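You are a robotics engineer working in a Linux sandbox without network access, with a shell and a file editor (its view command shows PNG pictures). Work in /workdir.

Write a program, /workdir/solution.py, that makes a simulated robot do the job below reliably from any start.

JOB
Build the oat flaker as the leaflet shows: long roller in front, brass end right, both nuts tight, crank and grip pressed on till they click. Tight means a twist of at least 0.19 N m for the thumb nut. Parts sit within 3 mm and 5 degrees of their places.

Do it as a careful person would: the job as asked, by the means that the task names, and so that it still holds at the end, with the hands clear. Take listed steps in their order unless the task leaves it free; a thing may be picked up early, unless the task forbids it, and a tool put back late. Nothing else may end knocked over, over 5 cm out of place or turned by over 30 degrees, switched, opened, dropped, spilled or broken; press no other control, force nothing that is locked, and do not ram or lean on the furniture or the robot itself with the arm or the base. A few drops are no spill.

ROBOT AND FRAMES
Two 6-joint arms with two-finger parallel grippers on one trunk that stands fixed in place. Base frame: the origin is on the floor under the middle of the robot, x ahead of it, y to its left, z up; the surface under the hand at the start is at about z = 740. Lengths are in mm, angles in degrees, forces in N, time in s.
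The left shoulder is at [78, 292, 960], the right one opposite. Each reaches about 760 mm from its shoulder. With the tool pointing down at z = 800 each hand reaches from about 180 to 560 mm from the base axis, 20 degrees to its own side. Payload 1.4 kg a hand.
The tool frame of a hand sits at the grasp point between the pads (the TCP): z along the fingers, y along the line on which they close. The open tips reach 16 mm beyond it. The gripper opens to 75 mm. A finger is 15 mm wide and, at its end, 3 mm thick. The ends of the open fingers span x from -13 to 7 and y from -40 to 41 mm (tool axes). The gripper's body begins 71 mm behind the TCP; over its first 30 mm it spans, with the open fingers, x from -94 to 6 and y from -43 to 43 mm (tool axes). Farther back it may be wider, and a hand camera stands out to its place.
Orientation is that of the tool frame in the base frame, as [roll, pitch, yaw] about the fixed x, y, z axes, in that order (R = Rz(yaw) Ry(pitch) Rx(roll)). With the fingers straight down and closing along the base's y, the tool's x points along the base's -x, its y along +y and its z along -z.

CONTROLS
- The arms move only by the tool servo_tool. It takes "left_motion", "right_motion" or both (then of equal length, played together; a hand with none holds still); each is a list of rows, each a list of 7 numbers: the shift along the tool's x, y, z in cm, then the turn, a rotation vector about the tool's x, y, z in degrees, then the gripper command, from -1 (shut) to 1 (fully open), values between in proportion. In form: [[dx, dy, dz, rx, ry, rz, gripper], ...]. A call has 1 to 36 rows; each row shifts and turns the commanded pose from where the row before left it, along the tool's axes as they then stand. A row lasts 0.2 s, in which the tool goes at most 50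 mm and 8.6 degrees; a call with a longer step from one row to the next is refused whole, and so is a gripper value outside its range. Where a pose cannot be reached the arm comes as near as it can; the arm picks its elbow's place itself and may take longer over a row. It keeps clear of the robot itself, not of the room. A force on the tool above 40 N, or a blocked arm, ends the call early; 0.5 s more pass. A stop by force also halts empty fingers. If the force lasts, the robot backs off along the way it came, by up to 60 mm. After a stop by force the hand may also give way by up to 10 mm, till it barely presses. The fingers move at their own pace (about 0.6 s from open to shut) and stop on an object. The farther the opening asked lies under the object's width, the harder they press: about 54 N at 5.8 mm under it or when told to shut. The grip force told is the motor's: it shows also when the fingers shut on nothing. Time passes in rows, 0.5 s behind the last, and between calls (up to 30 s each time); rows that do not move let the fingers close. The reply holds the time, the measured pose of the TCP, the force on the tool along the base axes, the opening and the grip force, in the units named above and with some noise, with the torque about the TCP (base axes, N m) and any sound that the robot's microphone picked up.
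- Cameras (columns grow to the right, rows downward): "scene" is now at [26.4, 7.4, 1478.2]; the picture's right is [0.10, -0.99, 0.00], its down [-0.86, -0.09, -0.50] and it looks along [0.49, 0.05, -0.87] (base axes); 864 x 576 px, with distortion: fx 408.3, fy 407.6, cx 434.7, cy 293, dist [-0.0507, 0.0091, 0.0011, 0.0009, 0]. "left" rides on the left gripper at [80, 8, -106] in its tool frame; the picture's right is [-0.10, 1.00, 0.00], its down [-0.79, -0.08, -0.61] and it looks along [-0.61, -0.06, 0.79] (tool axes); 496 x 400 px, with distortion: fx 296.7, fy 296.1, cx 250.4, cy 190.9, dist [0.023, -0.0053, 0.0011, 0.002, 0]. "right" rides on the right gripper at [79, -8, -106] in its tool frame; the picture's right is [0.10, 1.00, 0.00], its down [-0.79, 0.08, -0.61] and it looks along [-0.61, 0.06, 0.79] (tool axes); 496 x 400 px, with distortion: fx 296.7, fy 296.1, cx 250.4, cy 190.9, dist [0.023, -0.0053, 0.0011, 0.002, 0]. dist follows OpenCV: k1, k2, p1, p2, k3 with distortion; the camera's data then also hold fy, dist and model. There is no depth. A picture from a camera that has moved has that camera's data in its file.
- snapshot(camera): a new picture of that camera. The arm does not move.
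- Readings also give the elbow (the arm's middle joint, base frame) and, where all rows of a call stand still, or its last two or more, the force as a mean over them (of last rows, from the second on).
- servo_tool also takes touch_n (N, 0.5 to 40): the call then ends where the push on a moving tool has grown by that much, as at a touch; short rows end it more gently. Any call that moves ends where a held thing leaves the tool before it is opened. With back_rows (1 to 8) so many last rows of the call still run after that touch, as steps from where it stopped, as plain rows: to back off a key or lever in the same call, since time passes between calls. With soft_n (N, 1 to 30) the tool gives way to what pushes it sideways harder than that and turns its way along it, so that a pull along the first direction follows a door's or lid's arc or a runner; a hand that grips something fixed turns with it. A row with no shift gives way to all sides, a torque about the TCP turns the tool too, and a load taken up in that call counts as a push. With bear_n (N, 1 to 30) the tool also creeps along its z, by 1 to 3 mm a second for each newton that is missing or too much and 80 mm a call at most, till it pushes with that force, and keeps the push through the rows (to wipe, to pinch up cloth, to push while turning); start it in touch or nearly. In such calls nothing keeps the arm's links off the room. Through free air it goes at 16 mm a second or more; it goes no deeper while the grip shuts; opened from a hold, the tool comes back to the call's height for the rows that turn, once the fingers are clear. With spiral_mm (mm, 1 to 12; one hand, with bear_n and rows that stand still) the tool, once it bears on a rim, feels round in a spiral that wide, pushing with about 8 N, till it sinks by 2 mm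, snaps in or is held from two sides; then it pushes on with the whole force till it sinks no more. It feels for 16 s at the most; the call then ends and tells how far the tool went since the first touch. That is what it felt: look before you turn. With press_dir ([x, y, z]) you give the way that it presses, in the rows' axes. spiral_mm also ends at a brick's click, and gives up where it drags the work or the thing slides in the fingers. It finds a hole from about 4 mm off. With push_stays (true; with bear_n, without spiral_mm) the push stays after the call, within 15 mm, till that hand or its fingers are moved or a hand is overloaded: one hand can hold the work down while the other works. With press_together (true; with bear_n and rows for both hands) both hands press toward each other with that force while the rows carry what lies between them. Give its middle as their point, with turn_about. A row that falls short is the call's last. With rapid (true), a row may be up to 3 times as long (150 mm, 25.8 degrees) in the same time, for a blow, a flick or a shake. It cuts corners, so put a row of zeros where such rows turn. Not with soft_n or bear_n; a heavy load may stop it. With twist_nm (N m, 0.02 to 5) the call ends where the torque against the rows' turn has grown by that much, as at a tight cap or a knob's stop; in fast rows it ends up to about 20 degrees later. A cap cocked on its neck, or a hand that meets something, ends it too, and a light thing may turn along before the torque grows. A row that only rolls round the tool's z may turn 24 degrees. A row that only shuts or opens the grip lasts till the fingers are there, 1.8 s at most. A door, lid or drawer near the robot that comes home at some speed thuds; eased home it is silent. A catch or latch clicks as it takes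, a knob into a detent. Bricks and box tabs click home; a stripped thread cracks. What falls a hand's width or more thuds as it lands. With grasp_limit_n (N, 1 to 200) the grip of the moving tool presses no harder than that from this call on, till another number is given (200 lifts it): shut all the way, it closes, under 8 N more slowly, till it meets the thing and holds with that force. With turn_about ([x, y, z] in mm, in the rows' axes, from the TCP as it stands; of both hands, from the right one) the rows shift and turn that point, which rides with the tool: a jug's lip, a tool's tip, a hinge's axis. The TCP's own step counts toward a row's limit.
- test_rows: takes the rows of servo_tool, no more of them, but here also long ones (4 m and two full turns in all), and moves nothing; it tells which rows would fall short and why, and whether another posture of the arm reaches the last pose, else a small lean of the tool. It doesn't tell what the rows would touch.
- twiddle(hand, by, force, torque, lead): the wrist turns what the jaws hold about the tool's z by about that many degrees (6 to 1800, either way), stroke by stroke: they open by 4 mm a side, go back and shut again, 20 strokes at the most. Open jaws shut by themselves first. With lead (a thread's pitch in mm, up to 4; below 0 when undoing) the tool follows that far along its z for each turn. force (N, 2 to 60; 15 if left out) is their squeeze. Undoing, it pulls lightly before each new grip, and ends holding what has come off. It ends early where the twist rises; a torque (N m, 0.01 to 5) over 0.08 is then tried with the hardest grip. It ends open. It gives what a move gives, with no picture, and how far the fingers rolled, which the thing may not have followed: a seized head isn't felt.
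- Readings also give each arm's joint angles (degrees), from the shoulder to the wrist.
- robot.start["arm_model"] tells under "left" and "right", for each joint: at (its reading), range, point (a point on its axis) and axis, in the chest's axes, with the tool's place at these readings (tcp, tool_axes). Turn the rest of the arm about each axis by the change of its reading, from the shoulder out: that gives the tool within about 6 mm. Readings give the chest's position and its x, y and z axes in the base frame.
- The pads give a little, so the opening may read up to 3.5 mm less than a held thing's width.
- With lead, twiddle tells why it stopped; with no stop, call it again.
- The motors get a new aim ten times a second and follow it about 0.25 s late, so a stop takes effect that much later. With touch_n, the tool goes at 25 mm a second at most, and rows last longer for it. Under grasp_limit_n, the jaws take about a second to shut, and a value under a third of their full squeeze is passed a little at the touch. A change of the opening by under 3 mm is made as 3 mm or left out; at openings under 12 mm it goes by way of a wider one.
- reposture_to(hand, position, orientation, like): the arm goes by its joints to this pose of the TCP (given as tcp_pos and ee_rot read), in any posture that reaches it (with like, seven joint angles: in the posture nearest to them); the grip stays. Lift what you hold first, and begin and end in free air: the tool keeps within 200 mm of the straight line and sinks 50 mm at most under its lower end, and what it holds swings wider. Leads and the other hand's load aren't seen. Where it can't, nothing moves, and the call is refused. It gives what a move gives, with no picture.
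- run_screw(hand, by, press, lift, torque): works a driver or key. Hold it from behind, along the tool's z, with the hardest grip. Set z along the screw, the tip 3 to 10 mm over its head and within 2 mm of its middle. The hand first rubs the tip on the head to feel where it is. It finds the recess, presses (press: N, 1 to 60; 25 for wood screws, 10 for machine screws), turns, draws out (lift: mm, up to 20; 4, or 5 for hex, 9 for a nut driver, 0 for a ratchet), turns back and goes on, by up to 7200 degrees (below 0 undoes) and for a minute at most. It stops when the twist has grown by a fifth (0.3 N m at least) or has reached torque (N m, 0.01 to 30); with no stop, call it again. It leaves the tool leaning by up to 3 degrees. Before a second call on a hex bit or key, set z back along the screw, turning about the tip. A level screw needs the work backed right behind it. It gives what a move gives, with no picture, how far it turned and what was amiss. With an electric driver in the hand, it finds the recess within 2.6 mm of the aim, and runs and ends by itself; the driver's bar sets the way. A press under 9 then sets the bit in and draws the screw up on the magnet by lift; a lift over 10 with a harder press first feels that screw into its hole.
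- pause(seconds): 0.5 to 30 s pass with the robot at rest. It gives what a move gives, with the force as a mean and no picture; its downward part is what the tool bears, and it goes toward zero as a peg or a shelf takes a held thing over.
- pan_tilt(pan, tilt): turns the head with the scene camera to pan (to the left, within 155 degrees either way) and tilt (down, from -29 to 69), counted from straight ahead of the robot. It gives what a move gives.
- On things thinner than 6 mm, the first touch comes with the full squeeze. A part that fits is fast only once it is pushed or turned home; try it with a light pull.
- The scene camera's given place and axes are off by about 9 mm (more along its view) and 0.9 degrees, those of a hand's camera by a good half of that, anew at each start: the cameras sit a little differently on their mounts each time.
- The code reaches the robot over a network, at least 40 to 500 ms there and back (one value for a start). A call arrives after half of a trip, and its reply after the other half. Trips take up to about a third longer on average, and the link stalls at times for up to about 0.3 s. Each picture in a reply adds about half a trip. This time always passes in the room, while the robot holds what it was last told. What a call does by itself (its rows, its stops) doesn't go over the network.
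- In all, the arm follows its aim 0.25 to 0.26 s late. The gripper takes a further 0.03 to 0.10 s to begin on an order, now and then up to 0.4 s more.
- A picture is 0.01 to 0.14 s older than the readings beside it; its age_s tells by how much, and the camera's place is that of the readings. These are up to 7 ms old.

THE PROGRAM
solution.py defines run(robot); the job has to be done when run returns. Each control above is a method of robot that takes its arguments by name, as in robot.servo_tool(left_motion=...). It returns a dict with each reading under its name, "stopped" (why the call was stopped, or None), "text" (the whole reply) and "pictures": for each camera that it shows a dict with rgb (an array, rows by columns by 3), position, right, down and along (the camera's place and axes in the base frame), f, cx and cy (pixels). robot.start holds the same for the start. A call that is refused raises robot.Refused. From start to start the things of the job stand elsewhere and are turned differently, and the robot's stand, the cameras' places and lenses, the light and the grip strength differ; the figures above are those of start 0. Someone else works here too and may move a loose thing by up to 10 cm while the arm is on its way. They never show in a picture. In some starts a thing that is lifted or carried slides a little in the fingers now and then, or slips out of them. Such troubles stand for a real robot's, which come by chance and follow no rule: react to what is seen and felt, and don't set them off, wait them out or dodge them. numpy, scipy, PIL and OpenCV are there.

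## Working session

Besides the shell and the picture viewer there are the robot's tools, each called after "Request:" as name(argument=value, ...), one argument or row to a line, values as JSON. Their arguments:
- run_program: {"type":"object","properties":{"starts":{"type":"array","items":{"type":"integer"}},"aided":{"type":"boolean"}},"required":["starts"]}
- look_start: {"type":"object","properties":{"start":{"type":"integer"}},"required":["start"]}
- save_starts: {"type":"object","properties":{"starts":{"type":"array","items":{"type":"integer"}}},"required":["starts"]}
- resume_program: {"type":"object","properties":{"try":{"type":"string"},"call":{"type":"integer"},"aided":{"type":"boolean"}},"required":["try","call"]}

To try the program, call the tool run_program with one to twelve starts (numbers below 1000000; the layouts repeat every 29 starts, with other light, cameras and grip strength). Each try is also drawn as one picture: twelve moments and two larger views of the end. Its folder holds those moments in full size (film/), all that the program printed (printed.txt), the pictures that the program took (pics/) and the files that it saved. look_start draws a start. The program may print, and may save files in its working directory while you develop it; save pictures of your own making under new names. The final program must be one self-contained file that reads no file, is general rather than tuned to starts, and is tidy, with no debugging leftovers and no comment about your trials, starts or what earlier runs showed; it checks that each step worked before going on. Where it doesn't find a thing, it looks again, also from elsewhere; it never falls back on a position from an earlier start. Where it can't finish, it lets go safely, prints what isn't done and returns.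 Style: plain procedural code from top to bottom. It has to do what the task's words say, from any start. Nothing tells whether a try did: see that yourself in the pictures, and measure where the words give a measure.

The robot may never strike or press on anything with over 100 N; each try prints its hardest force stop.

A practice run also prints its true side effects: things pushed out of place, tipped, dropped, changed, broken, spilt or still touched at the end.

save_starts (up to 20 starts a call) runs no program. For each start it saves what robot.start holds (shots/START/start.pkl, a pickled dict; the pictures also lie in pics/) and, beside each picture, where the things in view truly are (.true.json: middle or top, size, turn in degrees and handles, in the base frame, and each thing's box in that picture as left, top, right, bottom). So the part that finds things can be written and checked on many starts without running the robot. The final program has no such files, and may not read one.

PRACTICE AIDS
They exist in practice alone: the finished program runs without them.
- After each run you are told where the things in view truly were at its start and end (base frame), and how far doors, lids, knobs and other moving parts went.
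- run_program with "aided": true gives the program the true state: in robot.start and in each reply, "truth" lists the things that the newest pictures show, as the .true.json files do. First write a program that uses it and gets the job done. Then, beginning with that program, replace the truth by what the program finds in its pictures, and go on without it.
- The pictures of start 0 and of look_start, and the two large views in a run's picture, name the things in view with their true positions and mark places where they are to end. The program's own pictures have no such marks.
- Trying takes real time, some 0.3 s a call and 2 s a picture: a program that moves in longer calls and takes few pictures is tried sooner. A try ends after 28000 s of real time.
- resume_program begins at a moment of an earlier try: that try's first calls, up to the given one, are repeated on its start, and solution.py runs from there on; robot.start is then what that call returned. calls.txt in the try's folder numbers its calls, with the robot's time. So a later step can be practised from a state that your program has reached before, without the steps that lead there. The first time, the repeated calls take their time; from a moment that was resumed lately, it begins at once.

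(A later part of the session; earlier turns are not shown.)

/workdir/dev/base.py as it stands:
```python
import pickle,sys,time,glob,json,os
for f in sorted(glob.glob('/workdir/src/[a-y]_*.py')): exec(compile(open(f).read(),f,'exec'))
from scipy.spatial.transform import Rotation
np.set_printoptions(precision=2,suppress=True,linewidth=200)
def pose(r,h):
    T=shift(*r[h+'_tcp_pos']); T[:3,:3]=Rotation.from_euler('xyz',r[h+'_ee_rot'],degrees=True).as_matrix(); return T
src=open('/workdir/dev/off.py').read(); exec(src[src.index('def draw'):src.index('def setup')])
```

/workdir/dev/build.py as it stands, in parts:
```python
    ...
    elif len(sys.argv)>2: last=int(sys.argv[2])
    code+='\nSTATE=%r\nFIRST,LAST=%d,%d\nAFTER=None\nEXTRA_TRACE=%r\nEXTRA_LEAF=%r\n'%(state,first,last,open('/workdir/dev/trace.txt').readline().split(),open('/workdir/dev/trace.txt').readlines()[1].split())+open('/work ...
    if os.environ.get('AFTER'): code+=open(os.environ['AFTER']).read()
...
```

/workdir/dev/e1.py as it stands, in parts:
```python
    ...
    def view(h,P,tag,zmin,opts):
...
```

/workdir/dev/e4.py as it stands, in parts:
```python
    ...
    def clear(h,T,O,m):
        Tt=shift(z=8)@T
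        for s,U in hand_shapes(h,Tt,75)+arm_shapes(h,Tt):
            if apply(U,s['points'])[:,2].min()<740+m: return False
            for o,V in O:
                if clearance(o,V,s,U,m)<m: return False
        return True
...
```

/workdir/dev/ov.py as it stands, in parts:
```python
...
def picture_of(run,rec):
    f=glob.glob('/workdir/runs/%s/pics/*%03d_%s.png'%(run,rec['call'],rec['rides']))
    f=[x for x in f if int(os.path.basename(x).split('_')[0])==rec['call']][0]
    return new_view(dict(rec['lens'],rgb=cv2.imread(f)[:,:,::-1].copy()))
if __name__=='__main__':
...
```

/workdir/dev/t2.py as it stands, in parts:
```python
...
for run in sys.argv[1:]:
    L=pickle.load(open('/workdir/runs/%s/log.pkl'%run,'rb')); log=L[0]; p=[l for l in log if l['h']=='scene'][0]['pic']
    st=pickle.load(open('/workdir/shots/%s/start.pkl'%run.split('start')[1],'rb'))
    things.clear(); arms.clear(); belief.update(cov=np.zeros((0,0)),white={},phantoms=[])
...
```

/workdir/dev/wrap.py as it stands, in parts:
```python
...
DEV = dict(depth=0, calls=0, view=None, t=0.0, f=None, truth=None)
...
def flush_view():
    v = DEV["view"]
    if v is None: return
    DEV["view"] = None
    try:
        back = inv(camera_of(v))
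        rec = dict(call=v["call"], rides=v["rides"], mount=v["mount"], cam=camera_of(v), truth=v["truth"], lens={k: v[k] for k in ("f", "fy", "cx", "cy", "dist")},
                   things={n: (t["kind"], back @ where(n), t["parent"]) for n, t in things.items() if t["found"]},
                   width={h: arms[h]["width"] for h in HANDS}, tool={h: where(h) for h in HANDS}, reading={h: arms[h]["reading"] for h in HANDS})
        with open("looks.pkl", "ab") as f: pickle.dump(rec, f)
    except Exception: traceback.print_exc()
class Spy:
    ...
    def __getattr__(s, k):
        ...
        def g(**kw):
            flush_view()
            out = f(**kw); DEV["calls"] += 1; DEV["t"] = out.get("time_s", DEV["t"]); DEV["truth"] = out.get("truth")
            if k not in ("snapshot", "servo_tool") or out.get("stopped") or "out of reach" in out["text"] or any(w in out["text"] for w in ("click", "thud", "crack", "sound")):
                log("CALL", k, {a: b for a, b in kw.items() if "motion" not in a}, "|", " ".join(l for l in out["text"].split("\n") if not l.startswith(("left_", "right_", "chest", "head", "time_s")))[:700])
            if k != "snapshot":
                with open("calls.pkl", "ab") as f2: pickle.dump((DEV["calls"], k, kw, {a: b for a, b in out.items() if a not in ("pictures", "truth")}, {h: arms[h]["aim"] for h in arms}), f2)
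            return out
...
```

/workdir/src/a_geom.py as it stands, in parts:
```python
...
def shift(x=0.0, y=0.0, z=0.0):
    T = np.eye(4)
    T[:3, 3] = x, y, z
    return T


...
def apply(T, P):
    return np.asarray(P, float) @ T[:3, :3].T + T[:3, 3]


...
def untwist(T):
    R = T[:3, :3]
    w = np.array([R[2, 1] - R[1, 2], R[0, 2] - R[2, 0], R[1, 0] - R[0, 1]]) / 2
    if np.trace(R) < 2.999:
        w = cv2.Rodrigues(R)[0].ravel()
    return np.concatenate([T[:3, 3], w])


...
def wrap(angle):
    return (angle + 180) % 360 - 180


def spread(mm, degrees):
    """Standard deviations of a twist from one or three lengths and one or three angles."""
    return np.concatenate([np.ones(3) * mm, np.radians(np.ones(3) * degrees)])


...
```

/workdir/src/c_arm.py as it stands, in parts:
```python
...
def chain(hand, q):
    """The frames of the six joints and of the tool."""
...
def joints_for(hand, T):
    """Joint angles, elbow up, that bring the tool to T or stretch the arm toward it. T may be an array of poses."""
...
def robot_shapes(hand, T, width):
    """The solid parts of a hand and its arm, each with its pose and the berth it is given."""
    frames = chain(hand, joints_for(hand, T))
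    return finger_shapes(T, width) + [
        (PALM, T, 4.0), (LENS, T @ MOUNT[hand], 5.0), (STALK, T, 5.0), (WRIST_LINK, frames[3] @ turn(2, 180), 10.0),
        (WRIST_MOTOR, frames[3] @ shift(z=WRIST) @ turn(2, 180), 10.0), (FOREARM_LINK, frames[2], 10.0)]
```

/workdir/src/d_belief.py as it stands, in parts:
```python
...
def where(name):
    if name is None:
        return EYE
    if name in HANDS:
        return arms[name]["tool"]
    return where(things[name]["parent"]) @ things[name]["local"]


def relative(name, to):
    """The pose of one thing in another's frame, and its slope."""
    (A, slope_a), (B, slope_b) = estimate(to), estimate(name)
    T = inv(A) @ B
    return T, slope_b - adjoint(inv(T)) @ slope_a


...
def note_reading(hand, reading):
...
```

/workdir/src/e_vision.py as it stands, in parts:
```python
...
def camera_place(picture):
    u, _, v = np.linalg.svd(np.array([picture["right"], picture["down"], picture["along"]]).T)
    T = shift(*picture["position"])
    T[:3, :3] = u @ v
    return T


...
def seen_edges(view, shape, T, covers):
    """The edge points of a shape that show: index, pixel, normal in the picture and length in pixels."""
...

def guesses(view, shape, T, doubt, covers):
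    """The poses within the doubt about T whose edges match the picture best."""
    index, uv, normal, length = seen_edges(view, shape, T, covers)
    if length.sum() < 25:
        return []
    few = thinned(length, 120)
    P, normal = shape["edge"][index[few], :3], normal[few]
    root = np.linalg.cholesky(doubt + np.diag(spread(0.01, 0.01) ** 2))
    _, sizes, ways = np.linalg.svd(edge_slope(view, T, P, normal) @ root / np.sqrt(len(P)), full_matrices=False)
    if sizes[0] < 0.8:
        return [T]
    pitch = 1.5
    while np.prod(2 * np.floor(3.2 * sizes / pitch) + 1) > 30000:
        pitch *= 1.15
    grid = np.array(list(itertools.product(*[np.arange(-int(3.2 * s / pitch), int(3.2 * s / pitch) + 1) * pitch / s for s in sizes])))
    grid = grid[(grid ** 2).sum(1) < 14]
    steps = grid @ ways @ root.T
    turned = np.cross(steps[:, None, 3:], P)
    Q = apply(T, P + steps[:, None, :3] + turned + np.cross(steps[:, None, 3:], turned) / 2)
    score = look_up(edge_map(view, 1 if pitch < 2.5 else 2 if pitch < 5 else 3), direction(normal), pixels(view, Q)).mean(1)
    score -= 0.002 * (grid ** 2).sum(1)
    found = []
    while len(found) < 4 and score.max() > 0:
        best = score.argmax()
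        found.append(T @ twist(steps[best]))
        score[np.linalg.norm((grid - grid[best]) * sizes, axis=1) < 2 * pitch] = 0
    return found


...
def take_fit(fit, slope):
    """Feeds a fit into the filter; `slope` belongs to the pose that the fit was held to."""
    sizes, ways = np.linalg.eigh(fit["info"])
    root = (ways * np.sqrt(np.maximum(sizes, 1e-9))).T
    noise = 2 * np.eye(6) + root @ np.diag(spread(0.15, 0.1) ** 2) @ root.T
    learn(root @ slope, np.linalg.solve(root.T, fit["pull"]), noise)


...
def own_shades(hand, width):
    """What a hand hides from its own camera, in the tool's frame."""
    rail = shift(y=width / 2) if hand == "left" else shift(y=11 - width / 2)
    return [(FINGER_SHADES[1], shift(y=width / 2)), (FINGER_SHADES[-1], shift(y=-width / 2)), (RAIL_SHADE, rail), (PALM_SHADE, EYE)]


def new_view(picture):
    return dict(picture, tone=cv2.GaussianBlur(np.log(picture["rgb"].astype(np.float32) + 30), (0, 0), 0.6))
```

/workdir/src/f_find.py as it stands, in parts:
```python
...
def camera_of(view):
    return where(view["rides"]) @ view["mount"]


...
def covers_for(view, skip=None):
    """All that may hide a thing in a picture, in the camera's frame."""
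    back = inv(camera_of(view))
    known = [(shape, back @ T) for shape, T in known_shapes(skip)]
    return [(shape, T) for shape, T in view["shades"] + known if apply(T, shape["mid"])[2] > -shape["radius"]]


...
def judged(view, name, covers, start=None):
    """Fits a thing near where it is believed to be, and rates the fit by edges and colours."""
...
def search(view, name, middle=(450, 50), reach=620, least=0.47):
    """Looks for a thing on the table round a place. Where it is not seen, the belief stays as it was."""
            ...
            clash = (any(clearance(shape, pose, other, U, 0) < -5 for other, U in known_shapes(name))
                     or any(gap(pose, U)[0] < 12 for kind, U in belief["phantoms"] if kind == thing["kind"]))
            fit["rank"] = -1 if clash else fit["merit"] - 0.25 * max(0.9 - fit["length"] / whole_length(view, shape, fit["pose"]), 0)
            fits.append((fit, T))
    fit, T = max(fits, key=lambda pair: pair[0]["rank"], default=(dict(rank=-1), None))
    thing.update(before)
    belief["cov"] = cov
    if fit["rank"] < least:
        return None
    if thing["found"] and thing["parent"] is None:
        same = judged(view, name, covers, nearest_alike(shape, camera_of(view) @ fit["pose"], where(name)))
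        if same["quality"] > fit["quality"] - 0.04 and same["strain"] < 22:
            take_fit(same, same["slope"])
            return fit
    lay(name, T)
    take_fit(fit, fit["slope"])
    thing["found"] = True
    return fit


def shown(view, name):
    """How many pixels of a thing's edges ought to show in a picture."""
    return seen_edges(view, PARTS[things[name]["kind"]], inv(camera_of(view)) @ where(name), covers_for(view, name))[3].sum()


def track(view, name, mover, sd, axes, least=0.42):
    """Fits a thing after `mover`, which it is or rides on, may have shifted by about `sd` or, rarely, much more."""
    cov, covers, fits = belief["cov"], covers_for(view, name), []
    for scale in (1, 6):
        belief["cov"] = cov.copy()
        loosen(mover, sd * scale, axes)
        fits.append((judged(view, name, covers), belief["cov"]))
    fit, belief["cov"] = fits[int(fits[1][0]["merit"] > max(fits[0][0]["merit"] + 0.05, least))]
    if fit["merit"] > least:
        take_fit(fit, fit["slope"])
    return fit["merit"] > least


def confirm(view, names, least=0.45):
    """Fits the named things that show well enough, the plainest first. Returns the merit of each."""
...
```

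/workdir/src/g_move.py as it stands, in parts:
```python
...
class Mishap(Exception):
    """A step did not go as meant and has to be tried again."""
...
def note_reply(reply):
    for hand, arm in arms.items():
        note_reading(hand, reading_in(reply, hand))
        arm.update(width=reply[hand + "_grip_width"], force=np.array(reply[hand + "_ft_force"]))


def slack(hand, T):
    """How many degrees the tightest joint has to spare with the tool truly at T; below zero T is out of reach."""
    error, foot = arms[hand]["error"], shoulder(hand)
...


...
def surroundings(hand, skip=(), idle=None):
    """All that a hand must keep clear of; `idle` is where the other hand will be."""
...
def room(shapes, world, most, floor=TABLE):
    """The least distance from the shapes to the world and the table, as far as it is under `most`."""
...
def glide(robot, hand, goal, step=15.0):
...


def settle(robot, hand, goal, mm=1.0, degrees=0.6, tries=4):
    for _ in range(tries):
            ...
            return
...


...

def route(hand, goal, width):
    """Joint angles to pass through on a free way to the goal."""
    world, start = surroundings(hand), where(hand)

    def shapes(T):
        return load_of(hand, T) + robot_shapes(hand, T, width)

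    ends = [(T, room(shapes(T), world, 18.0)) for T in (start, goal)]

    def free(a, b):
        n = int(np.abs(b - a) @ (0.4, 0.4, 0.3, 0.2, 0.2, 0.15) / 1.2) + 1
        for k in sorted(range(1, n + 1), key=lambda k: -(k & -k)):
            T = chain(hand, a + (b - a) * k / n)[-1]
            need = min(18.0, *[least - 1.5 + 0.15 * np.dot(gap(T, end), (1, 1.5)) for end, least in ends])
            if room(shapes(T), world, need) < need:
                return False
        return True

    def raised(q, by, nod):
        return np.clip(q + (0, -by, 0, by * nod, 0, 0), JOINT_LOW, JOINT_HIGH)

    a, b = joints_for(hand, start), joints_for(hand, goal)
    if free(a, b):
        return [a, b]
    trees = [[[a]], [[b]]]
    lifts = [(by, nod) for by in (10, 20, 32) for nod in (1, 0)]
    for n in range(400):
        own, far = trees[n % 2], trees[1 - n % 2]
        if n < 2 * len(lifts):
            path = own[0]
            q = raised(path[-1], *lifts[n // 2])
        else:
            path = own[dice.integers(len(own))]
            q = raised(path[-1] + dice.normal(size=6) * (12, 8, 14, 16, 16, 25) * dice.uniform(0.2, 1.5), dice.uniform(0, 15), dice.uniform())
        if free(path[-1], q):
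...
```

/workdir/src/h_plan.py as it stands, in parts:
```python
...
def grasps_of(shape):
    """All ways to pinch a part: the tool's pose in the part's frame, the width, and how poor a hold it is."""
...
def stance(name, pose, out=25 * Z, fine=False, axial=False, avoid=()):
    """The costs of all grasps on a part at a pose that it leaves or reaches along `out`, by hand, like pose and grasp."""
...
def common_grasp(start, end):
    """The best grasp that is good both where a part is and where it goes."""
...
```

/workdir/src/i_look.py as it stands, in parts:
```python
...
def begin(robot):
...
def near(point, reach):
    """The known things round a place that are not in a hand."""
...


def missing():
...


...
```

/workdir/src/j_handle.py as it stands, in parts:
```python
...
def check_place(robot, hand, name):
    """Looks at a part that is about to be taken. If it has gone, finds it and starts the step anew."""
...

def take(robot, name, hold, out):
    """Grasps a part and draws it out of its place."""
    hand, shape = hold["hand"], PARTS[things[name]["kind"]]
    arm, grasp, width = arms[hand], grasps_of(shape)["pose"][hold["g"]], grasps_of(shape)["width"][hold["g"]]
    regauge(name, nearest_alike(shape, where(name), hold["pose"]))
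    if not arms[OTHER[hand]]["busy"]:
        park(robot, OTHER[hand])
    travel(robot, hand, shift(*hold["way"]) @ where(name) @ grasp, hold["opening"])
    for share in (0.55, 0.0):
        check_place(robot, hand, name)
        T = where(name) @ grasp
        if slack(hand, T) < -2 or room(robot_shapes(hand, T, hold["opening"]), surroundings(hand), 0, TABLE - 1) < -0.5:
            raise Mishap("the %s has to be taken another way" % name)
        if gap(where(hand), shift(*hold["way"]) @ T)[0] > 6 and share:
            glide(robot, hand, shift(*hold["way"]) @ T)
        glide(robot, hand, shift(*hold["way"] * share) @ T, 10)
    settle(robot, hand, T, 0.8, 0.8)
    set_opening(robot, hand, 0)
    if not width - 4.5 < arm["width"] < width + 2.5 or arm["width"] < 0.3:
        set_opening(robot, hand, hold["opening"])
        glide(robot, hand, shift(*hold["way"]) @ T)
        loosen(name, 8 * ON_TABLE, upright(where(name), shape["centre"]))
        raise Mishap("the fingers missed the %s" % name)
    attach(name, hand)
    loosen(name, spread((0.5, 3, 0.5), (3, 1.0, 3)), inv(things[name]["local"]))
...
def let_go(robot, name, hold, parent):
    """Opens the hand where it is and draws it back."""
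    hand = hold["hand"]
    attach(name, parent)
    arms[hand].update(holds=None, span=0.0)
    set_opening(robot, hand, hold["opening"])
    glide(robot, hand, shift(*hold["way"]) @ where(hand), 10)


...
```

Request:
run_program(
  starts=[0],
  aided=true,
)

```text
start 0: the program ran to its end; ended at 189 s after 110 calls; force stops 0; side effects: none; picture: runs/010_start0/film.png
truly, at the start (base frame, mm): flaker base middle [518.0, 130.0, 815.0], turned -93.0 degrees; flaker cheek middle [567.0, 280.0, 792.0], turned -74.0 degrees; bearing keeper middle [621.0, 536.0, 752.0], turned 29.0 degrees; bronze bearing middle [355.0, 242.0, 755.0], turned 10.0 degrees; bronze bearing middle [289.0, 181.0, 755.0], turned 7.0 degrees; flaker cheek middle [520.0, 399.0, 792.0], turned -123.0 degrees; bearing keeper middle [469.0, 569.0, 752.0], turned 37.0 degrees; bronze bearing middle [308.0, 46.0, 755.0], turned 145.0 degrees; bronze bearing middle [402.0, 216.0, 755.0], turned 19.0 degrees; long roller middle [358.0, 360.0, 768.0], turned 179.0 degrees; short roller middle [429.0, 371.0, 768.0], turned 179.0 degrees; flaker deck middle [546.0, -71.0, 744.0], turned -90.0 degrees; flaker hopper middle [548.0, -241.0, 784.0], turned -149.0 degrees; flaker hopper lid middle [390.0, -270.0, 757.0], turned 113.0 degrees; flake box middle [389.0, -135.0, 762.0], turned 80.0 degrees; thumb nut middle [361.0, 131.0, 748.0], turned -62.0 degrees
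truly, at the end (base frame, mm): flaker base middle [518.0, 130.0, 815.0], turned -93.0 degrees; flaker cheek middle [567.0, 280.0, 792.0], turned -74.0 degrees; bearing keeper middle [621.0, 536.0, 752.0], turned 29.0 degrees; bronze bearing middle [355.0, 242.0, 755.0], turned 10.0 degrees; bronze bearing middle [289.0, 181.0, 755.0], turned 7.0 degrees; flaker cheek middle [520.0, 399.0, 792.0], turned -123.0 degrees; bearing keeper middle [469.0, 569.0, 752.0], turned 37.0 degrees; bronze bearing middle [278.0, 70.0, 755.0], turned 152.0 degrees; bronze bearing middle [402.0, 216.0, 755.0], turned 19.0 degrees; long roller middle [358.0, 360.0, 768.0], turned 179.0 degrees; short roller middle [429.0, 371.0, 768.0], turned 179.0 degrees; flaker deck middle [546.0, -71.0, 744.0], turned -90.0 degrees; flaker hopper middle [548.0, -241.0, 784.0], turned -149.0 degrees; flaker hopper lid middle [390.0, -270.0, 757.0], turned 113.0 degrees; flake box middle [389.0, -135.0, 762.0], turned 80.0 degrees; thumb nut middle [355.0, 193.0, 748.0], turned -62.0 degrees
0 mishap 110 no free way for the left hand
60, in take
    travel(robot, hand, shift(*hold["way"]) @ where(name) @ grasp, hold["opening"])
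    ~~~~~~^^^^^^^^^^^^^^^^^^^^^^^^^^^^^^^^^^^^^^^^^^^^^^^^^^^^^^^^^^^^^^^^^^^^^^^^^
  File "solution.py", line 1898, in g
    try: out = f(*a, **kw)
               ~^^^^^^^^^^
  File "solution.py", line 1171, in travel
    corners = route(hand, goal, width)
  File "solution.py", line 1164, in route
    raise Mishap("no free way for the %s hand" % hand)
<run_path>.Mishap: no free way for the left hand

last step done None calls 110 real 166 cpu 35 sim 189
```

```bash
cd /workdir && cut -c1-220 runs/010_start0/log.txt | grep -v "^ *File\|\^\^\|~~~" | head -120; ls runs/010_start0 runs/010_start0/pics | head -50; head -12 runs/010_start0/calls.txt
```

```text
   0     0 survey 
   1     2  CALL pan_tilt {'pan': 5, 'tilt': 60} | 
   2     5  travel left [ 220.  520. 1010.] 75 ->   
   3     8  travel right [ 220. -520. 1010.] 75 ->   
   5     8  search base -> q0.74 c0.62 m0.68  
   5     8  search deck -> q0.91 c0.90 m0.91  
   5     8  search box -> q0.76 c0.89 m0.76  
   5     8  search lid -> q0.67 c0.94 m0.66  
   5     8  search leaflet -> q0.72 c0.80 m0.69  
   5     8  search hopper -> q0.67 c0.90 m0.66  
   5     8  search long -> q0.77 c0.87 m0.77  (4s)
   5     8  search short -> q0.70 c0.83 m0.69  (2s)
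   5     8  search rack -> q0.74 c0.66 m0.72  
   5     8  search cheek 1 -> q0.75 c0.86 m0.75  
   5     8  search cheek 2 -> q0.71 c0.80 m0.71  
   5     8  search crank -> q0.75 c0.78 m0.75  
   5     8  search keeper 1 -> q0.91 c0.78 m0.91  
   5     8  search keeper 2 -> q0.90 c0.79 m0.90  
   5     8  search grip -> q0.86 c0.65 m0.83  
   5     8  search nut 1 -> q0.83 c0.84 m0.83  
   5     8  search nut 2 -> q0.80 c0.75 m0.80  
   5     8  search bearing 1 -> q0.73 c0.93 m0.73  
   5     8  search bearing 2 -> q0.69 c0.91 m0.69  
   5     8  search bearing 3 -> q0.66 c0.88 m0.66  
   5     8  search bearing 4 -> q0.65 c0.88 m0.65  
   5     8  look_at left [519. 121. 770.] 320 0
   6    30   travel left [416. 174. 917.] 75 ->   
   7    30  look_at  ->   
   7    30  search base [519. 121. 770.] 70 0.3 -> q0.69 c0.83 m0.68  
   7    30  confirm cheek2:0.74 bearing1:0.74 deck:0.93 nut1:0.74
   7    30  look_at left [518. 122. 770.] 320 30
   8    32   travel left [403. 115. 918.] 75 ->   
   9    32  look_at  ->   
   9    32  search base [518. 122. 770.] 70 0.3 -> q0.76 c0.81 m0.75  
   9    32  confirm deck:0.93 bearing1:0.67 nut1:0.51
  10    37  travel left [ 220.  520. 1010.] None ->   
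  10    37  look_at right [518. 122. 770.] 320 0
  11    41   travel right [412.   8. 875.] 75 ->   
  12    41  look_at  ->   
  12    41  search base [518. 122. 770.] 70 0.3 -> q0.51 c0.81 m0.48  
  12    41  confirm deck:0.55 cheek2:0.47 bearing1:0.31 nut1:0.16
  12    41  look_at right [525. 137. 770.] 320 -30
  13    44   travel right [377.  91. 874.] 75 ->   
  14    44  look_at  ->   
  14    44  search base [525. 137. 770.] 70 0.3 -> q0.72 c0.78 m0.68  
  14    44  confirm bearing1:0.21 nut1:0.09
  15    50  travel right [ 220. -520. 1010.] None ->   
  15    50  hunt 
  15    50 refresh 
  16    50  hunt 
  16    50 ==== STEP 0 base
  16    50 move_aside grip
  16    50  common_grasp {..} {..} -> ([left g140 v6 open37 cost0.3 way[-12.   0.  43.]],[left g140 v7 open37 cost0.6 way[-22.   6.  39.]])  
  16    50  stopover grip {..} () -> ([left g140 v6 open37 cost0.3 way[-12.   0.  43.]],[left g140 v7 open37 cost0.6 way[-22.   6.  39.]])  
  16    50  take grip [left g140 v6 open37 cost0.3 way[-12.   0.  43.]] [ 0.  0. 25.]
  17    58   travel left [361. -24. 805.] 37.2 ->   
  17    58   check_place left grip
  18    58    confirm box:0.77 bearing3:0.75 nut2:0.69
  18    58    track grip True m0.64/q0.64/L286/s1 m0.64/q0.64/L286/s0 moved [ 0.   0.2  0.3 -1.9 -0.   0. ]
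  19    59   check_place left grip
  20    59    confirm box:0.61 bearing3:0.71 nut2:0.58
  20    59    track grip True m0.65/q0.66/L317/s3 m0.66/q0.67/L317/s3 moved [ 0.4  0.2  0.4 -0.6  0.  -0. ]
  26    65   set_opening left 0 ->   
  28    67   track grip True m0.45/q0.63/L152/s2 m0.56/q0.76/L150/s7 moved [-0.7 -0.1  1.3 -0.  10.3  0.2]
  28    67  set_down grip [left g140 v7 open37 cost0.6 way[-22.   6.  39.]]
  29    73   travel left [473. 272. 785.] ->   
  30    73   track grip True m0.33/q0.44/L148/s9 m0.51/q0.65/L154/s3 moved [ 1.5  0.1  3.2  0.  -0.4 -0.5]
  30    73   confirm base:0.48 short:0.57 rack:0.35 bearing1:0.44 cheek1:0.84 cheek2:0.71
  33    77   ease left [-1.  3. -4.] [-0. -0. -1.] ->   
  33    77   let_go grip [left g140 v7 open37 cost0.6 way[-22.   6.  39.]] None
  34    79    set_opening left 37.2 ->   
  35    81   check_place left grip
  36    81    confirm base:0.57 short:0.62 bearing1:0.62 cheek1:0.80 rack:0.56 cheek2:0.77
  36    81    track grip True m0.76/q0.77/L281/s1 m0.77/q0.77/L281/s1 moved [ 0.1 -0.2 -1.8 -0.7  0.1 -0.1]
  36    81 move_aside nut 1
  36    81  common_grasp {..} {..} -> ([right g232 v4 open40 cost0.3 way[-11. -19.  39.]],[right g232 v10 open40 cost0.6 way[-11. -19.  39.]])  
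  36    81  stopover nut 1 {..} () -> ([right g232 v4 open40 cost0.3 way[-11. -19.  39.]],[right g232 v10 open40 cost0.6 way[-11. -19.  39.]])  
  36    81  take nut 1 [right g232 v4 open40 cost0.3 way[-11. -19.  39.]] [ 0.  0. 25.]
  37    87   travel left [ 220.  520. 1010.] None ->   
  38    92   travel right [348. 102. 799.] 40.5 ->   
  38    92   check_place right nut 1
  39    92    confirm base:0.61 bearing2:0.52 bearing1:0.20 bearing4:0.57
  39    92    track nut 1 True m0.18/q0.21/L198/s1 m0.65/q0.67/L193/s7 moved [ 6.   4.3  0.3  0.1  0.1 -0.8]
  41    94   check_place right nut 1
  42    94    confirm base:0.71 bearing2:0.50 bearing1:0.27 bearing3:0.18
  42    94    track nut 1 True m0.56/q0.56/L217/s0 m0.57/q0.57/L217/s0 moved [ 0.3  0.2 -0.1  0.  -0.   1.2]
  47   100   set_opening right 0 ->   
  49   101   track nut 1 True m0.69/q0.70/L172/s3 m0.71/q0.71/L195/s1 moved [0.8 0.2 0.8 0.2 0.3 0.1]
  49   101  set_down nut 1 [right g232 v10 open40 cost0.6 way[-11. -19.  39.]]
  50   103   travel right [352. 189. 784.] ->   
  51   103   track nut 1 True m0.74/q0.74/L198/s1 m0.76/q0.76/L199/s0 moved [-0.3  0.1  0.1  0.1  0.1 -0. ]
  51   103   confirm base:0.59 bearing2:0.24 bearing1:0.18 bearing4:0.39
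  58   110   ease right [-1. -1. -2.] [-0. -0. -1.] ->   
  58   110   let_go nut 1 [right g232 v10 open40 cost0.6 way[-11. -19.  39.]] None
  59   112    set_opening right 40.5 ->   
  60   114   check_place right nut 1
  61   114    confirm bearing2:0.44 bearing4:0.36 bearing1:0.25
  61   114    track nut 1 True m0.67/q0.67/L205/s0 m0.67/q0.67/L205/s0 moved [ 0.3 -0.5  0.1  0.1 -0.   0.4]
  61   114 move_aside nut 2
  61   114  common_grasp {..} {..} -> ([left g107 v5 open40 cost0.9 way[ 7. 31. 32.]],[left g107 v0 open40 cost1.9 way[-28. -16.  32.]])  
  61   114  stopover nut 2 {..} () -> ([left g107 v5 open40 cost0.9 way[ 7. 31. 32.]],[left g107 v0 open40 cost1.9 way[-28. -16.  32.]])  
  61   114  take nut 2 [left g107 v5 open40 cost0.9 way[ 7. 31. 32.]] [ 0.  0. 25.]
  62   121   travel right [ 220. -520. 1010.] None ->   
  63   127   travel left [311.   2. 790.] 40.5 ->   
  63   127   check_place left nut 2
  64   127    confirm bearing3:0.63 box:0.68 crank:0.61
  64   127    track nut 2 True m0.72/q0.73/L182/s2 m0.74/q0.75/L182/s0 moved [-0.2 -0.7 -0.1 -0.  -0.1  0.3]
  66   130   check_place left nut 2
  67   130    confirm bearing3:0.62 box:0.71 crank:0.62
  67   130    track nut 2 True m0.69/q0.71/L148/s1 m0.72/q0.73/L148/s1 moved [ 0.  -0.2 -0.1 -0.  -0.1  0.1]
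  73   136   set_opening left 0 ->   
  75   137   track nut 2 True m0.67/q0.68/L171/s1 m0.73/q0.75/L166/s1 moved [-1.1  0.1 -0.1  0.3  2.9 -0. ]
  75   137  set_down nut 2 [left g107 v0 open40 cost1.9 way[-28. -16.  32.]]
  76   144   travel left [397. 166. 785.] ->   
  77   144   track nut 2 True m0.61/q0.61/L169/s1 m0.69/q0.69/L173/s1 moved [ 0.3  0.2 -0.5  0.4 -3.3 -0. ]
  77   144   confirm base:0.52 bearing4:0.57 bearing1:0.27 nut1:0.47 grip:0.53
  83   151   ease left [-1.  1.  1.] [-0. -0. -1.] ->   
  83   151   let_go nut 2 [left g107 v0 open40 cost1.9 way[-28. -16.  32.]] None
  84   152    set_opening left 40.5 ->   
  85   154   check_place left nut 2
runs/010_start0:
calls.pkl
calls.txt
film
film.png
log.txt
looks.pkl
pics
printed.txt
solution.py
state_00.pkl
state_end.pkl

runs/010_start0/pics:
000_left.json
000_left.png
000_right.json
000_right.png
000_scene.json
000_scene.png
005_scene.json
005_scene.png
006_scene.json
006_scene.png
009_left.json
009_left.png
011_left.json
011_left.png
015_right.json
015_right.png
018_right.json
018_right.png
021_scene.json
021_scene.png
024_left.json
024_left.png
026_left.json
026_left.png
035_left.json
035_left.png
038_left.json
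038_left.png
045_left.json
045_left.png
050_right.json
050_right.png
053_right.json
053_right.png
061_right.json
061_right.png
1 1.5 s pan_tilt
2 4.7 s servo_tool
3 8.3 s servo_tool
4 8.3 s snapshot
5 8.4 s snapshot
6 29.8 s servo_tool
7 29.8 s snapshot
8 32.5 s servo_tool
9 32.6 s snapshot
10 36.9 s servo_tool
11 41.4 s servo_tool
12 41.4 s snapshot
```

```bash
cd /workdir && python3 - <<'EOF'
p='dev/wrap.py'; s=open(p).read()
s=s.replace('''out = f(**kw); DEV["calls"] += 1;''','''out = f(**kw); DEV["calls"] += 1; DEV["snaps"] = DEV.get("snaps", 0) + (k == "snapshot");''')
s=s.replace('rec = dict(call=v["call"],','rec = dict(call=v["call"], snap=DEV["snaps"],')
open(p,'w').write(s)
p='dev/ov.py'; s=open(p).read()
a=s.index("    f=glob.glob("); b=s.index("    return new_view")
s=s[:a]+'''    fs=sorted((x for x in glob.glob('/workdir/runs/%s/pics/*.png'%run) if not os.path.basename(x).startswith('000')),key=lambda x:int(os.path.basename(x).split('_')[0]))
    calls=[int(l.split()[0]) for l in open('/workdir/runs/%s/calls.txt'%run) if 'snapshot' in l]
    f=fs[calls.index(rec['call'])-len(calls)]
    assert rec['rides'] in f,f
'''+s[b:]
open(p,'w').write(s)
EOF
cut -c1-220 runs/010_start0/log.txt | grep -v "^ *File\|\^\^\|~~~" | sed -n '121,165p'; export OMP_NUM_THREADS=1 OPENBLAS_NUM_THREADS=1; python3 dev/ov.py 010_start0 3 500 12 14 20 28 30 36
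```

```text
  86   154    confirm base:0.44 bearing4:0.80 bearing2:0.48 bearing1:0.61 nut1:0.25
  86   154    track nut 2 True m0.69/q0.70/L193/s3 m0.69/q0.70/L193/s1 moved [ 3.2  0.6 -0.2 -0.1 -0.  -0.2]
  86   154 move_aside bearing 3
  86   154  common_grasp {..} {..} -> ([right g355 v1 open41 cost0.2 way[ -7. -10.  43.]],[right g355 v1 open41 cost0.4 way[ -6. -10.  43.]])  
  86   154  stopover bearing 3 {..} () -> ([right g355 v1 open41 cost0.2 way[ -7. -10.  43.]],[right g355 v1 open41 cost0.4 way[ -6. -10.  43.]])  
  86   154  take bearing 3 [right g355 v1 open41 cost0.2 way[ -7. -10.  43.]] [ 0.  0. 25.]
  87   159   travel left [ 220.  520. 1010.] None ->   
  88   164   travel right [299.  27. 802.] 41.2 ->   
  88   164   check_place right bearing 3
  89   164    track bearing 3 True m0.60/q0.64/L628/s13 m0.70/q0.71/L639/s4 moved [-2.5  5.2  0.8  0.1  0.  -0.5]
  91   166   check_place right bearing 3
  92   166    track bearing 3 True m0.68/q0.68/L663/s1 m0.69/q0.69/L662/s0 moved [ 0.2 -0.2  0.3 -0.   0.  -0. ]
  98   172   set_opening right 0 ->   
 100   174   track bearing 3 True m0.60/q0.61/L565/s3 m0.62/q0.63/L551/s1 moved [ 0.   0.3  1.2 -0.   0.2  0.1]
 100   174  set_down bearing 3 [right g355 v1 open41 cost0.4 way[ -6. -10.  43.]]
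 101   175   travel right [277.  65. 782.] ->   
 102   175   track bearing 3 True m0.59/q0.59/L568/s1 m0.63/q0.63/L549/s2 moved [-0.  -0.   0.1 -0.1  0.1  0.2]
 106   180   ease right [-3. -2. -7.] [-0. -0. -1.] ->   
 106   180   let_go bearing 3 [right g355 v1 open41 cost0.4 way[ -6. -10.  43.]] None
 107   181    set_opening right 41.2 ->   
 108   183   check_place right bearing 3
 109   183    confirm bearing2:0.74
 109   183    track bearing 3 True m0.71/q0.71/L574/s3 m0.71/q0.71/L574/s2 moved [ 0.4 -1.7 -0.5  0.2  0.1  0.8]
 109   183 fetch (base) [400.  20. 740.] [ 0.  0. 25.]
 109   183  common_grasp {..} {..} -> ([left g6230 v0 open22 cost0.3 way[-22.   2.  39.]],[left g6230 v0 open22 cost0.3 way[-22.  -0.  39.]])  
 109   183  take base [left g6230 v0 open22 cost0.3 way[-22.   2.  39.]] [ 0.  0. 25.]
 110   189   travel right [ 220. -520. 1010.] None ->   
 110   189 MISHAP no free way for the left hand
 110   189 Traceback (most recent call last):
    try: (AFTER or _run)(robot)
    step(robot, *details)
    try: step(robot, *a)
    name, hold = fetch(robot, ["base"], site, 25 * Z)
    try: out = f(*a, **kw)
    take(robot, name, holds[0], start["out"])
    try: out = f(*a, **kw)
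    travel(robot, hand, shift(*hold["way"]) @ where(name) @ grasp, hold["opening"])
    try: out = f(*a, **kw)
    corners = route(hand, goal, width)
    raise Mishap("no free way for the %s hand" % hand)
<run_path>.Mishap: no free way for the left hand
```

View /tmp/m.png

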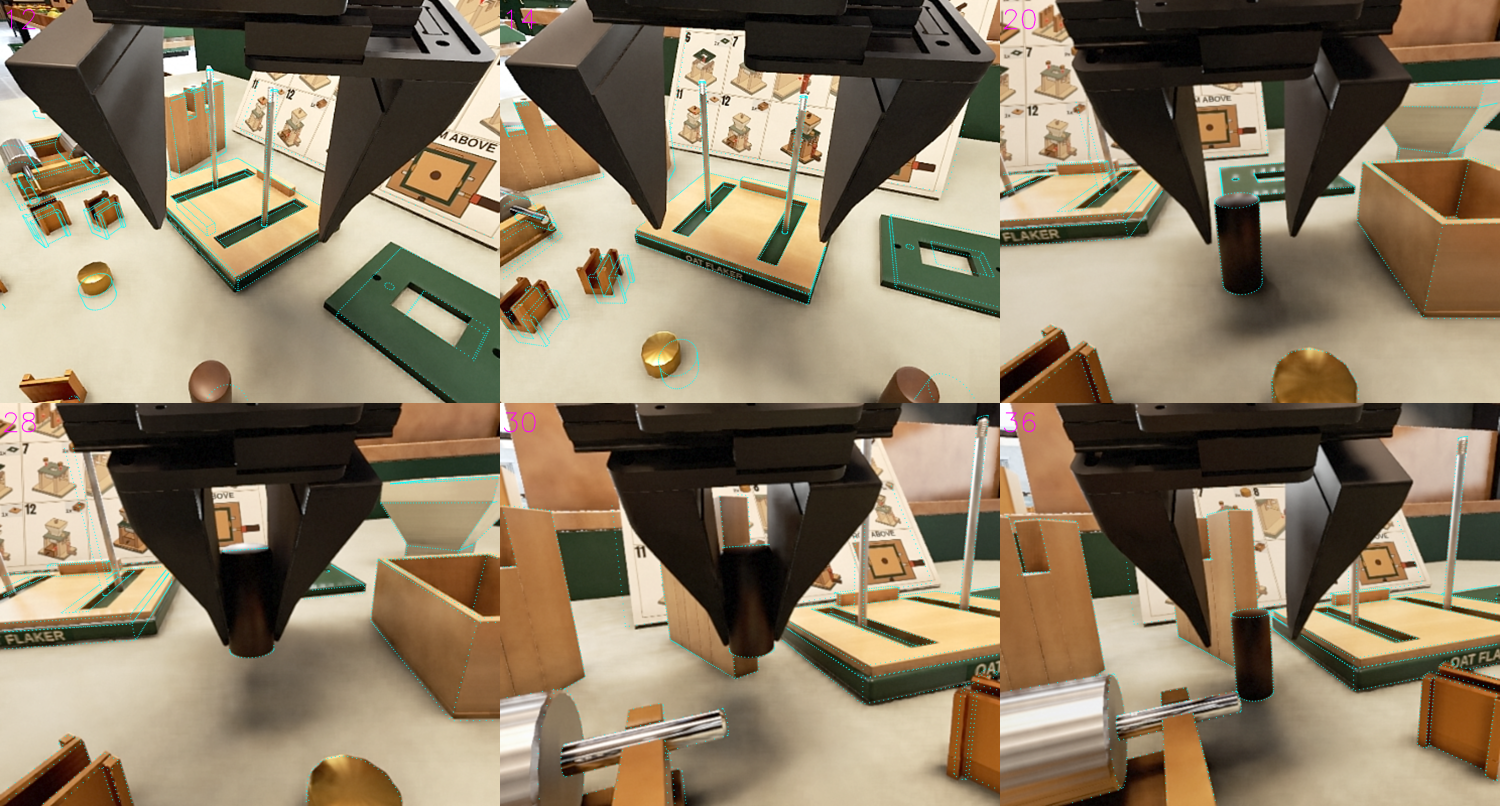

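```bash
cd /workdir && cat >> dev/base.py <<'EOF'
def load(run,tag='end'):
    s=pickle.load(open('/workdir/runs/%s/state_%s.pkl'%(run,tag),'rb')); arms.clear(); things.clear(); arms.update(s['arms']); things.update(s['things']); belief.update(s['belief'])
def tw(T):
    d=untwist(T); return np.r_[d[:3],np.degrees(d[3:])]
EOF
cat > /tmp/d1.py <<'EOF'
exec(open('/workdir/dev/base.py').read())
load('010_start0')
st,en=stance('base',where('base'),25*Z),stance('base',belief['site'],25*Z)
h=common_grasp(st,en)[0]; G=grasps_of(PARTS['base'])['pose'][h['g']]; T=shift(*h['way'])@where('base')@G
print(T, joints_for('left',T), slack('left',T), gap(chain('left',joints_for('left',T))[-1],T))
w=surroundings('left')
for wd in (22,37,41): print(wd,[round(room([s],w,18),1) for s in robot_shapes('left',T,wd)])
print([round(room([s],w,18),1) for s in robot_shapes('left',where('left'),40)], arms['left']['width'])
t=time.time()
try: print(route('left',T,40.5))
except Mishap as e: print(e)
print(time.time()-t)
EOF
export OMP_NUM_THREADS=1 OPENBLAS_NUM_THREADS=1; python3 /tmp/d1.py
```

```text
[[ -0.87   0.08   0.49 496.61]
 [  0.07   1.    -0.04 173.8 ]
 [ -0.49   0.    -0.87 872.69]
 [  0.     0.     0.     1.  ]] [-17.39  27.23  83.89  39.96  -6.34 -10.91] 54.760724662240776 (np.float64(4.1382633578908315e-13), np.float64(0.0))
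22 [np.float64(8.3), np.float64(8.3), 18, 18, 18, 18, 18, 18]
37 [np.float64(15.7), np.float64(15.6), 18, 18, 18, 18, 18, 18]
41 [np.float64(17.7), np.float64(17.6), 18, 18, 18, 18, 18, 18]
[18, 18, 18, 18, 18, 18, 18, 18] 41.0
no free way for the left hand
2.2895185947418213
```

```bash
cd /workdir && python3 - <<'EOF'
p='src/g_move.py'; s=open(p).read()
s=s.replace('''def route(hand, goal, width):
    """Joint angles to pass through on a free way to the goal."""''','''def route(hand, goal, width, berth):
    """Joint angles to pass through on a way to the goal that keeps a berth from all things, or None."""''')
s=s.replace("room(shapes(T), world, 18.0)) for T in (start, goal)]","room(shapes(T), world, berth + 2)) for T in (start, goal)]")
s=s.replace("need = min(18.0, *[least - 1.5 + 0.15 * np.dot(gap(T, end), (1, 1.5)) for end, least in ends])",
            "need = min(berth, *[least - 1.5 + berth / 120 * np.dot(gap(T, end), (1, 1.5)) for end, least in ends])")
s=s.replace("for n in range(400):","for n in range(300):")
s=s.replace('''    raise Mishap("no free way for the %s hand" % hand)


def travel''','''    return None


def travel''')
s=s.replace('''    corners = route(hand, goal, width)
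''','''    corners = route(hand, goal, width, 18.0) or route(hand, goal, width, 10.0) or route(hand, goal, width, 5.0)
    if not corners:
        raise Mishap("no free way for the %s hand" % hand)
''')
open(p,'w').write(s)

p='src/j_handle.py'; s=open(p).read()
s=s.replace('''def take(robot, name, hold, out):''','''def outside(hold, T):
    """The pose on a hold's way out from the tool pose T at which the open hand is well clear."""
    hand, world = hold["hand"], surroundings(hold["hand"])
    poses = [shift(*hold["way"] * share) @ T for share in (1.0, 1.5, 2.0, 2.5)]
    rooms = [room(robot_shapes(hand, U, hold["opening"]), world, 15) if slack(hand, U) > 0 else -1 for U in poses]
    return poses[np.argmax(np.array(rooms) - 1.5 * np.arange(4) - 99 * (np.minimum.accumulate(rooms) < 2))]


def take(robot, name, hold, out):''')
a=s.index('''    travel(robot, hand, shift(*hold["way"]) @ where(name) @ grasp'''); b=s.index('''    settle(robot, hand, T, 0.8, 0.8)''')
s=s[:a]+'''    start = inv(where(name)) @ outside(hold, where(name) @ grasp)
    travel(robot, hand, where(name) @ start, hold["opening"])
    for share in (0.55, 0.0):
        check_place(robot, hand, name)
        T = where(name) @ grasp
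        if slack(hand, T) < -2 or room(robot_shapes(hand, T, hold["opening"]), surroundings(hand), 0, TABLE - 1) < -0.5:
            raise Mishap("the %s has to be taken another way" % name)
        if share:
            settle(robot, hand, where(name) @ start, 4.0, 3.0, 1)
        glide(robot, hand, shift(*hold["way"] * share) @ T, 10)
'''+s[b:]
s=s.replace('''        glide(robot, hand, shift(*hold["way"]) @ T)
        loosen''','''        glide(robot, hand, outside(hold, T))
        loosen''')
s=s.replace('''    glide(robot, hand, shift(*hold["way"]) @ where(hand), 10)''','''    glide(robot, hand, outside(hold, where(hand)), 10)''')
open(p,'w').write(s)

p='src/f_find.py'; s=open(p).read()
s=s.replace('''    fit, belief["cov"] = fits[int(fits[1][0]["merit"] > max(fits[0][0]["merit"] + 0.05, least))]
''','''    near, far = fits[0][0], fits[1][0]
    fit, belief["cov"] = fits[int(far["merit"] > max(near["merit"] + 0.04 + 20 / (far["length"] + 1), least))]
''')
s+='''

def tie_in(view):
    """Finds a camera's pose from all things in its picture at once, while that pose is still in much doubt."""
    back = inv(camera_of(view))
    sizes = {name: shown(view, name) for name, thing in things.items() if thing["found"] and name != "leaflet"}
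    plainest = max(sizes, key=sizes.get)
    shape, rows = PARTS[things[plainest]["kind"]], []
    for name in sizes:
        own, T = PARTS[things[name]["kind"]], inv(where(plainest)) @ where(name)
        edge = own["edge"][seen_edges(view, own, back @ where(name), covers_for(view, name))[0]]
        rows.append(np.c_[apply(T, edge[:, :3]), edge[:, 3:6] @ T[:3, :3].T, np.zeros((len(edge), 7)), edge[:, 13]])
    whole, T = dict(edge=np.vstack(rows), mid=np.zeros(3), radius=0), back @ where(plainest)
    slope = relative(plainest, view["rides"])[1]
    doubt = slope @ belief["cov"] @ slope.T
    starts = [T] + guesses(view, whole, T, doubt, view["shades"], 8) + guesses(view, shape, T, doubt, view["shades"], 8)
    fits = [fit_edges(view, whole, start, T, doubt, view["shades"], (8, 5, 3, 2)) for start in starts]
    best = max(fits, key=lambda fit: fit["quality"] - 0.002 * fit.get("strain", 0))
    fit = judged(view, plainest, covers_for(view, plainest), camera_of(view) @ best["pose"])
    if best["quality"] < 0.58 or fit["merit"] < 0.45:
        return False
    take_fit(fit, fit["slope"])
    confirm(view, set(sizes) - {plainest}, 0.55)
    return True
'''
open(p,'w').write(s)
p='src/e_vision.py'; s=open(p).read()
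s=s.replace("def guesses(view, shape, T, doubt, covers):","def guesses(view, shape, T, doubt, covers, count=4):").replace("while len(found) < 4 and","while len(found) < count and")
open(p,'w').write(s)
EOF
cat > dev/t3.py <<'EOF'
# tie-in test: every hand picture of old runs as the first picture
exec(open('/workdir/dev/base.py').read())
import copy
class R: pass
for run in sys.argv[1:]:
    L=pickle.load(open('/workdir/runs/%s/log.pkl'%run,'rb')); log=L[0]; p=[l for l in log if l['h']=='scene'][0]['pic']
    r=R(); r.start=pickle.load(open('/workdir/shots/%s/start.pkl'%run.split('start')[1],'rb')); begin(r)
    put('scene',None,camera_place(p),spread((9,9,12),1.)); v=new_view(p); v.update(rides='scene',mount=EYE,shades=[])
    for n in missing(): search(v,n,least=.35 if n=='base' else .47)
    S=copy.deepcopy((arms,things,belief['cov'])); t0=time.time()
    for h in HANDS:
        ls=[l for l in log if l['h']==h and l['r'][h+'_grip_width']>74]; out=[]
        for l in ls[::max(1,len(ls)//8)]:
            a,t,c=copy.deepcopy(S); arms.update(a); things.update(t); belief['cov']=c
            note_reading(h,camera_place(l['pic'])@inv(arms[h]['given'])); v=new_view(l['pic'])
            v.update(rides=h,mount=arms[h]['mount'],shades=[(s,inv(arms[h]['mount'])@U) for s,U in own_shades(h,75)])
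            Q=[]; _f=fit_edges
            def fit_edges(*a):
                f=_f(*a)
                if len(a)>6 and a[6][0]==8: Q.append(f['quality'])
                return f
            b=inv(camera_of(v))@where('base'); ok=tie_in(v); fit_edges=_f
            ms=[judged(v,n,covers_for(v,n))['merit'] for n in things if things[n]['found'] and n!='leaflet' and shown(v,n)>150]
            out.append('%s%.2f(%d)/%.2f'%('' if ok else '!',max(Q),sum(q>max(Q)-.01 for q in Q),np.mean(ms)))
        print(run,h,' '.join(out),'%.0fs'%(time.time()-t0))
EOF
export OMP_NUM_THREADS=1 OPENBLAS_NUM_THREADS=1; (python3 dev/t3.py 008_start0 008_start2 008_start9 > /tmp/a.txt &  python3 dev/t3.py 006_start1 006_start11 006_start24 > /tmp/b.txt; wait; cat /tmp/a.txt /tmp/b.txt)
```

```text
008_start0 left 0.85(14)/0.75 0.85(15)/0.83 0.84(8)/0.74 0.83(6)/0.46 0.82(13)/0.75 0.81(1)/0.69 0.82(7)/0.77 0.83(9)/0.69 0.82(3)/0.72 0.79(1)/0.70 0.77(5)/0.75 22s
008_start0 right 0.72(3)/0.61 0.88(6)/0.78 0.89(13)/0.76 0.89(13)/0.75 0.70(7)/0.51 0.80(8)/0.75 0.75(2)/0.73 0.81(3)/0.68 0.66(4)/0.61 0.81(8)/0.67 0.84(4)/0.73 40s
008_start2 left !0.77(11)/0.54 0.72(4)/0.61 0.75(5)/0.66 0.80(8)/0.71 !0.81(6)/0.56 !0.76(4)/0.51 !0.74(8)/0.49 !0.75(5)/0.51 !0.74(3)/0.58 !0.77(4)/0.42 !0.73(7)/0.49 31s
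008_start2 right 0.85(15)/0.79 0.84(6)/0.71 0.71(4)/0.64 0.84(6)/0.79 0.84(6)/0.76 0.85(5)/0.69 0.88(9)/0.82 0.84(4)/0.71 0.77(13)/0.77 41s
008_start9 left 0.81(15)/0.67 0.81(15)/0.74 0.86(8)/0.58 0.83(10)/0.74 0.80(7)/0.66 0.78(11)/0.73 0.80(15)/0.72 0.82(10)/0.74 13s
008_start9 right 0.74(13)/0.65 0.84(11)/0.74 0.83(11)/0.67 0.86(16)/0.76 0.70(11)/0.58 0.70(17)/0.74 0.77(8)/0.73 0.75(2)/0.70 0.71(2)/0.53 0.79(13)/0.67 0.82(11)/0.76 34s
006_start1 left 0.72(9)/0.60 0.73(17)/0.58 0.80(17)/0.73 0.81(14)/0.73 0.77(13)/0.68 0.75(17)/0.62 0.74(17)/0.62 0.75(13)/0.59 0.74(14)/0.66 0.81(16)/0.69 0.80(17)/0.68 0.75(16)/0.63 0.79(13)/0.67 0.77(16)/0.63 0.77(17)/0.58 44s
006_start1 right 0.64(4)/0.53 0.74(16)/0.59 0.73(17)/0.59 0.73(16)/0.60 0.74(17)/0.61 0.75(17)/0.59 0.78(16)/0.66 0.75(17)/0.62 0.73(17)/0.56 0.78(17)/0.59 0.78(16)/0.68 0.81(15)/0.69 0.76(15)/0.61 0.79(13)/0.67 0.77(14)/0.68 90s
006_start11 left 0.76(10)/0.66 0.81(16)/0.70 0.76(13)/0.69 0.77(15)/0.62 0.79(17)/0.69 0.78(14)/0.66 0.79(16)/0.68 0.77(15)/0.67 0.74(17)/0.67 0.76(12)/0.67 0.80(14)/0.66 0.78(15)/0.65 0.80(16)/0.67 0.80(14)/0.66 0.78(16)/0.65 46s
006_start11 right 0.77(15)/0.68 0.83(16)/0.70 0.83(17)/0.73 0.81(12)/0.67 0.83(14)/0.70 0.85(16)/0.72 0.83(17)/0.72 0.79(15)/0.67 0.84(16)/0.69 0.84(16)/0.70 0.77(17)/0.65 0.83(16)/0.68 0.84(14)/0.72 0.81(15)/0.67 0.85(14)/0.70 90s
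006_start24 left 0.82(11)/0.75 0.78(17)/0.75 0.80(17)/0.75 0.77(17)/0.69 0.79(15)/0.73 0.80(13)/0.76 0.79(13)/0.75 0.81(12)/0.80 0.77(17)/0.73 0.77(16)/0.75 0.82(12)/0.79 0.76(14)/0.74 0.83(17)/0.74 0.79(16)/0.73 0.77(17)/0.76 45s
006_start24 right 0.71(11)/0.60 0.83(16)/0.71 0.83(17)/0.72 0.83(16)/0.78 0.80(10)/0.69 0.83(17)/0.71 0.80(17)/0.73 0.80(17)/0.70 0.78(16)/0.74 0.80(16)/0.68 0.82(17)/0.69 0.83(16)/0.76 0.84(16)/0.70 0.81(17)/0.70 0.85(17)/0.73 92s
```

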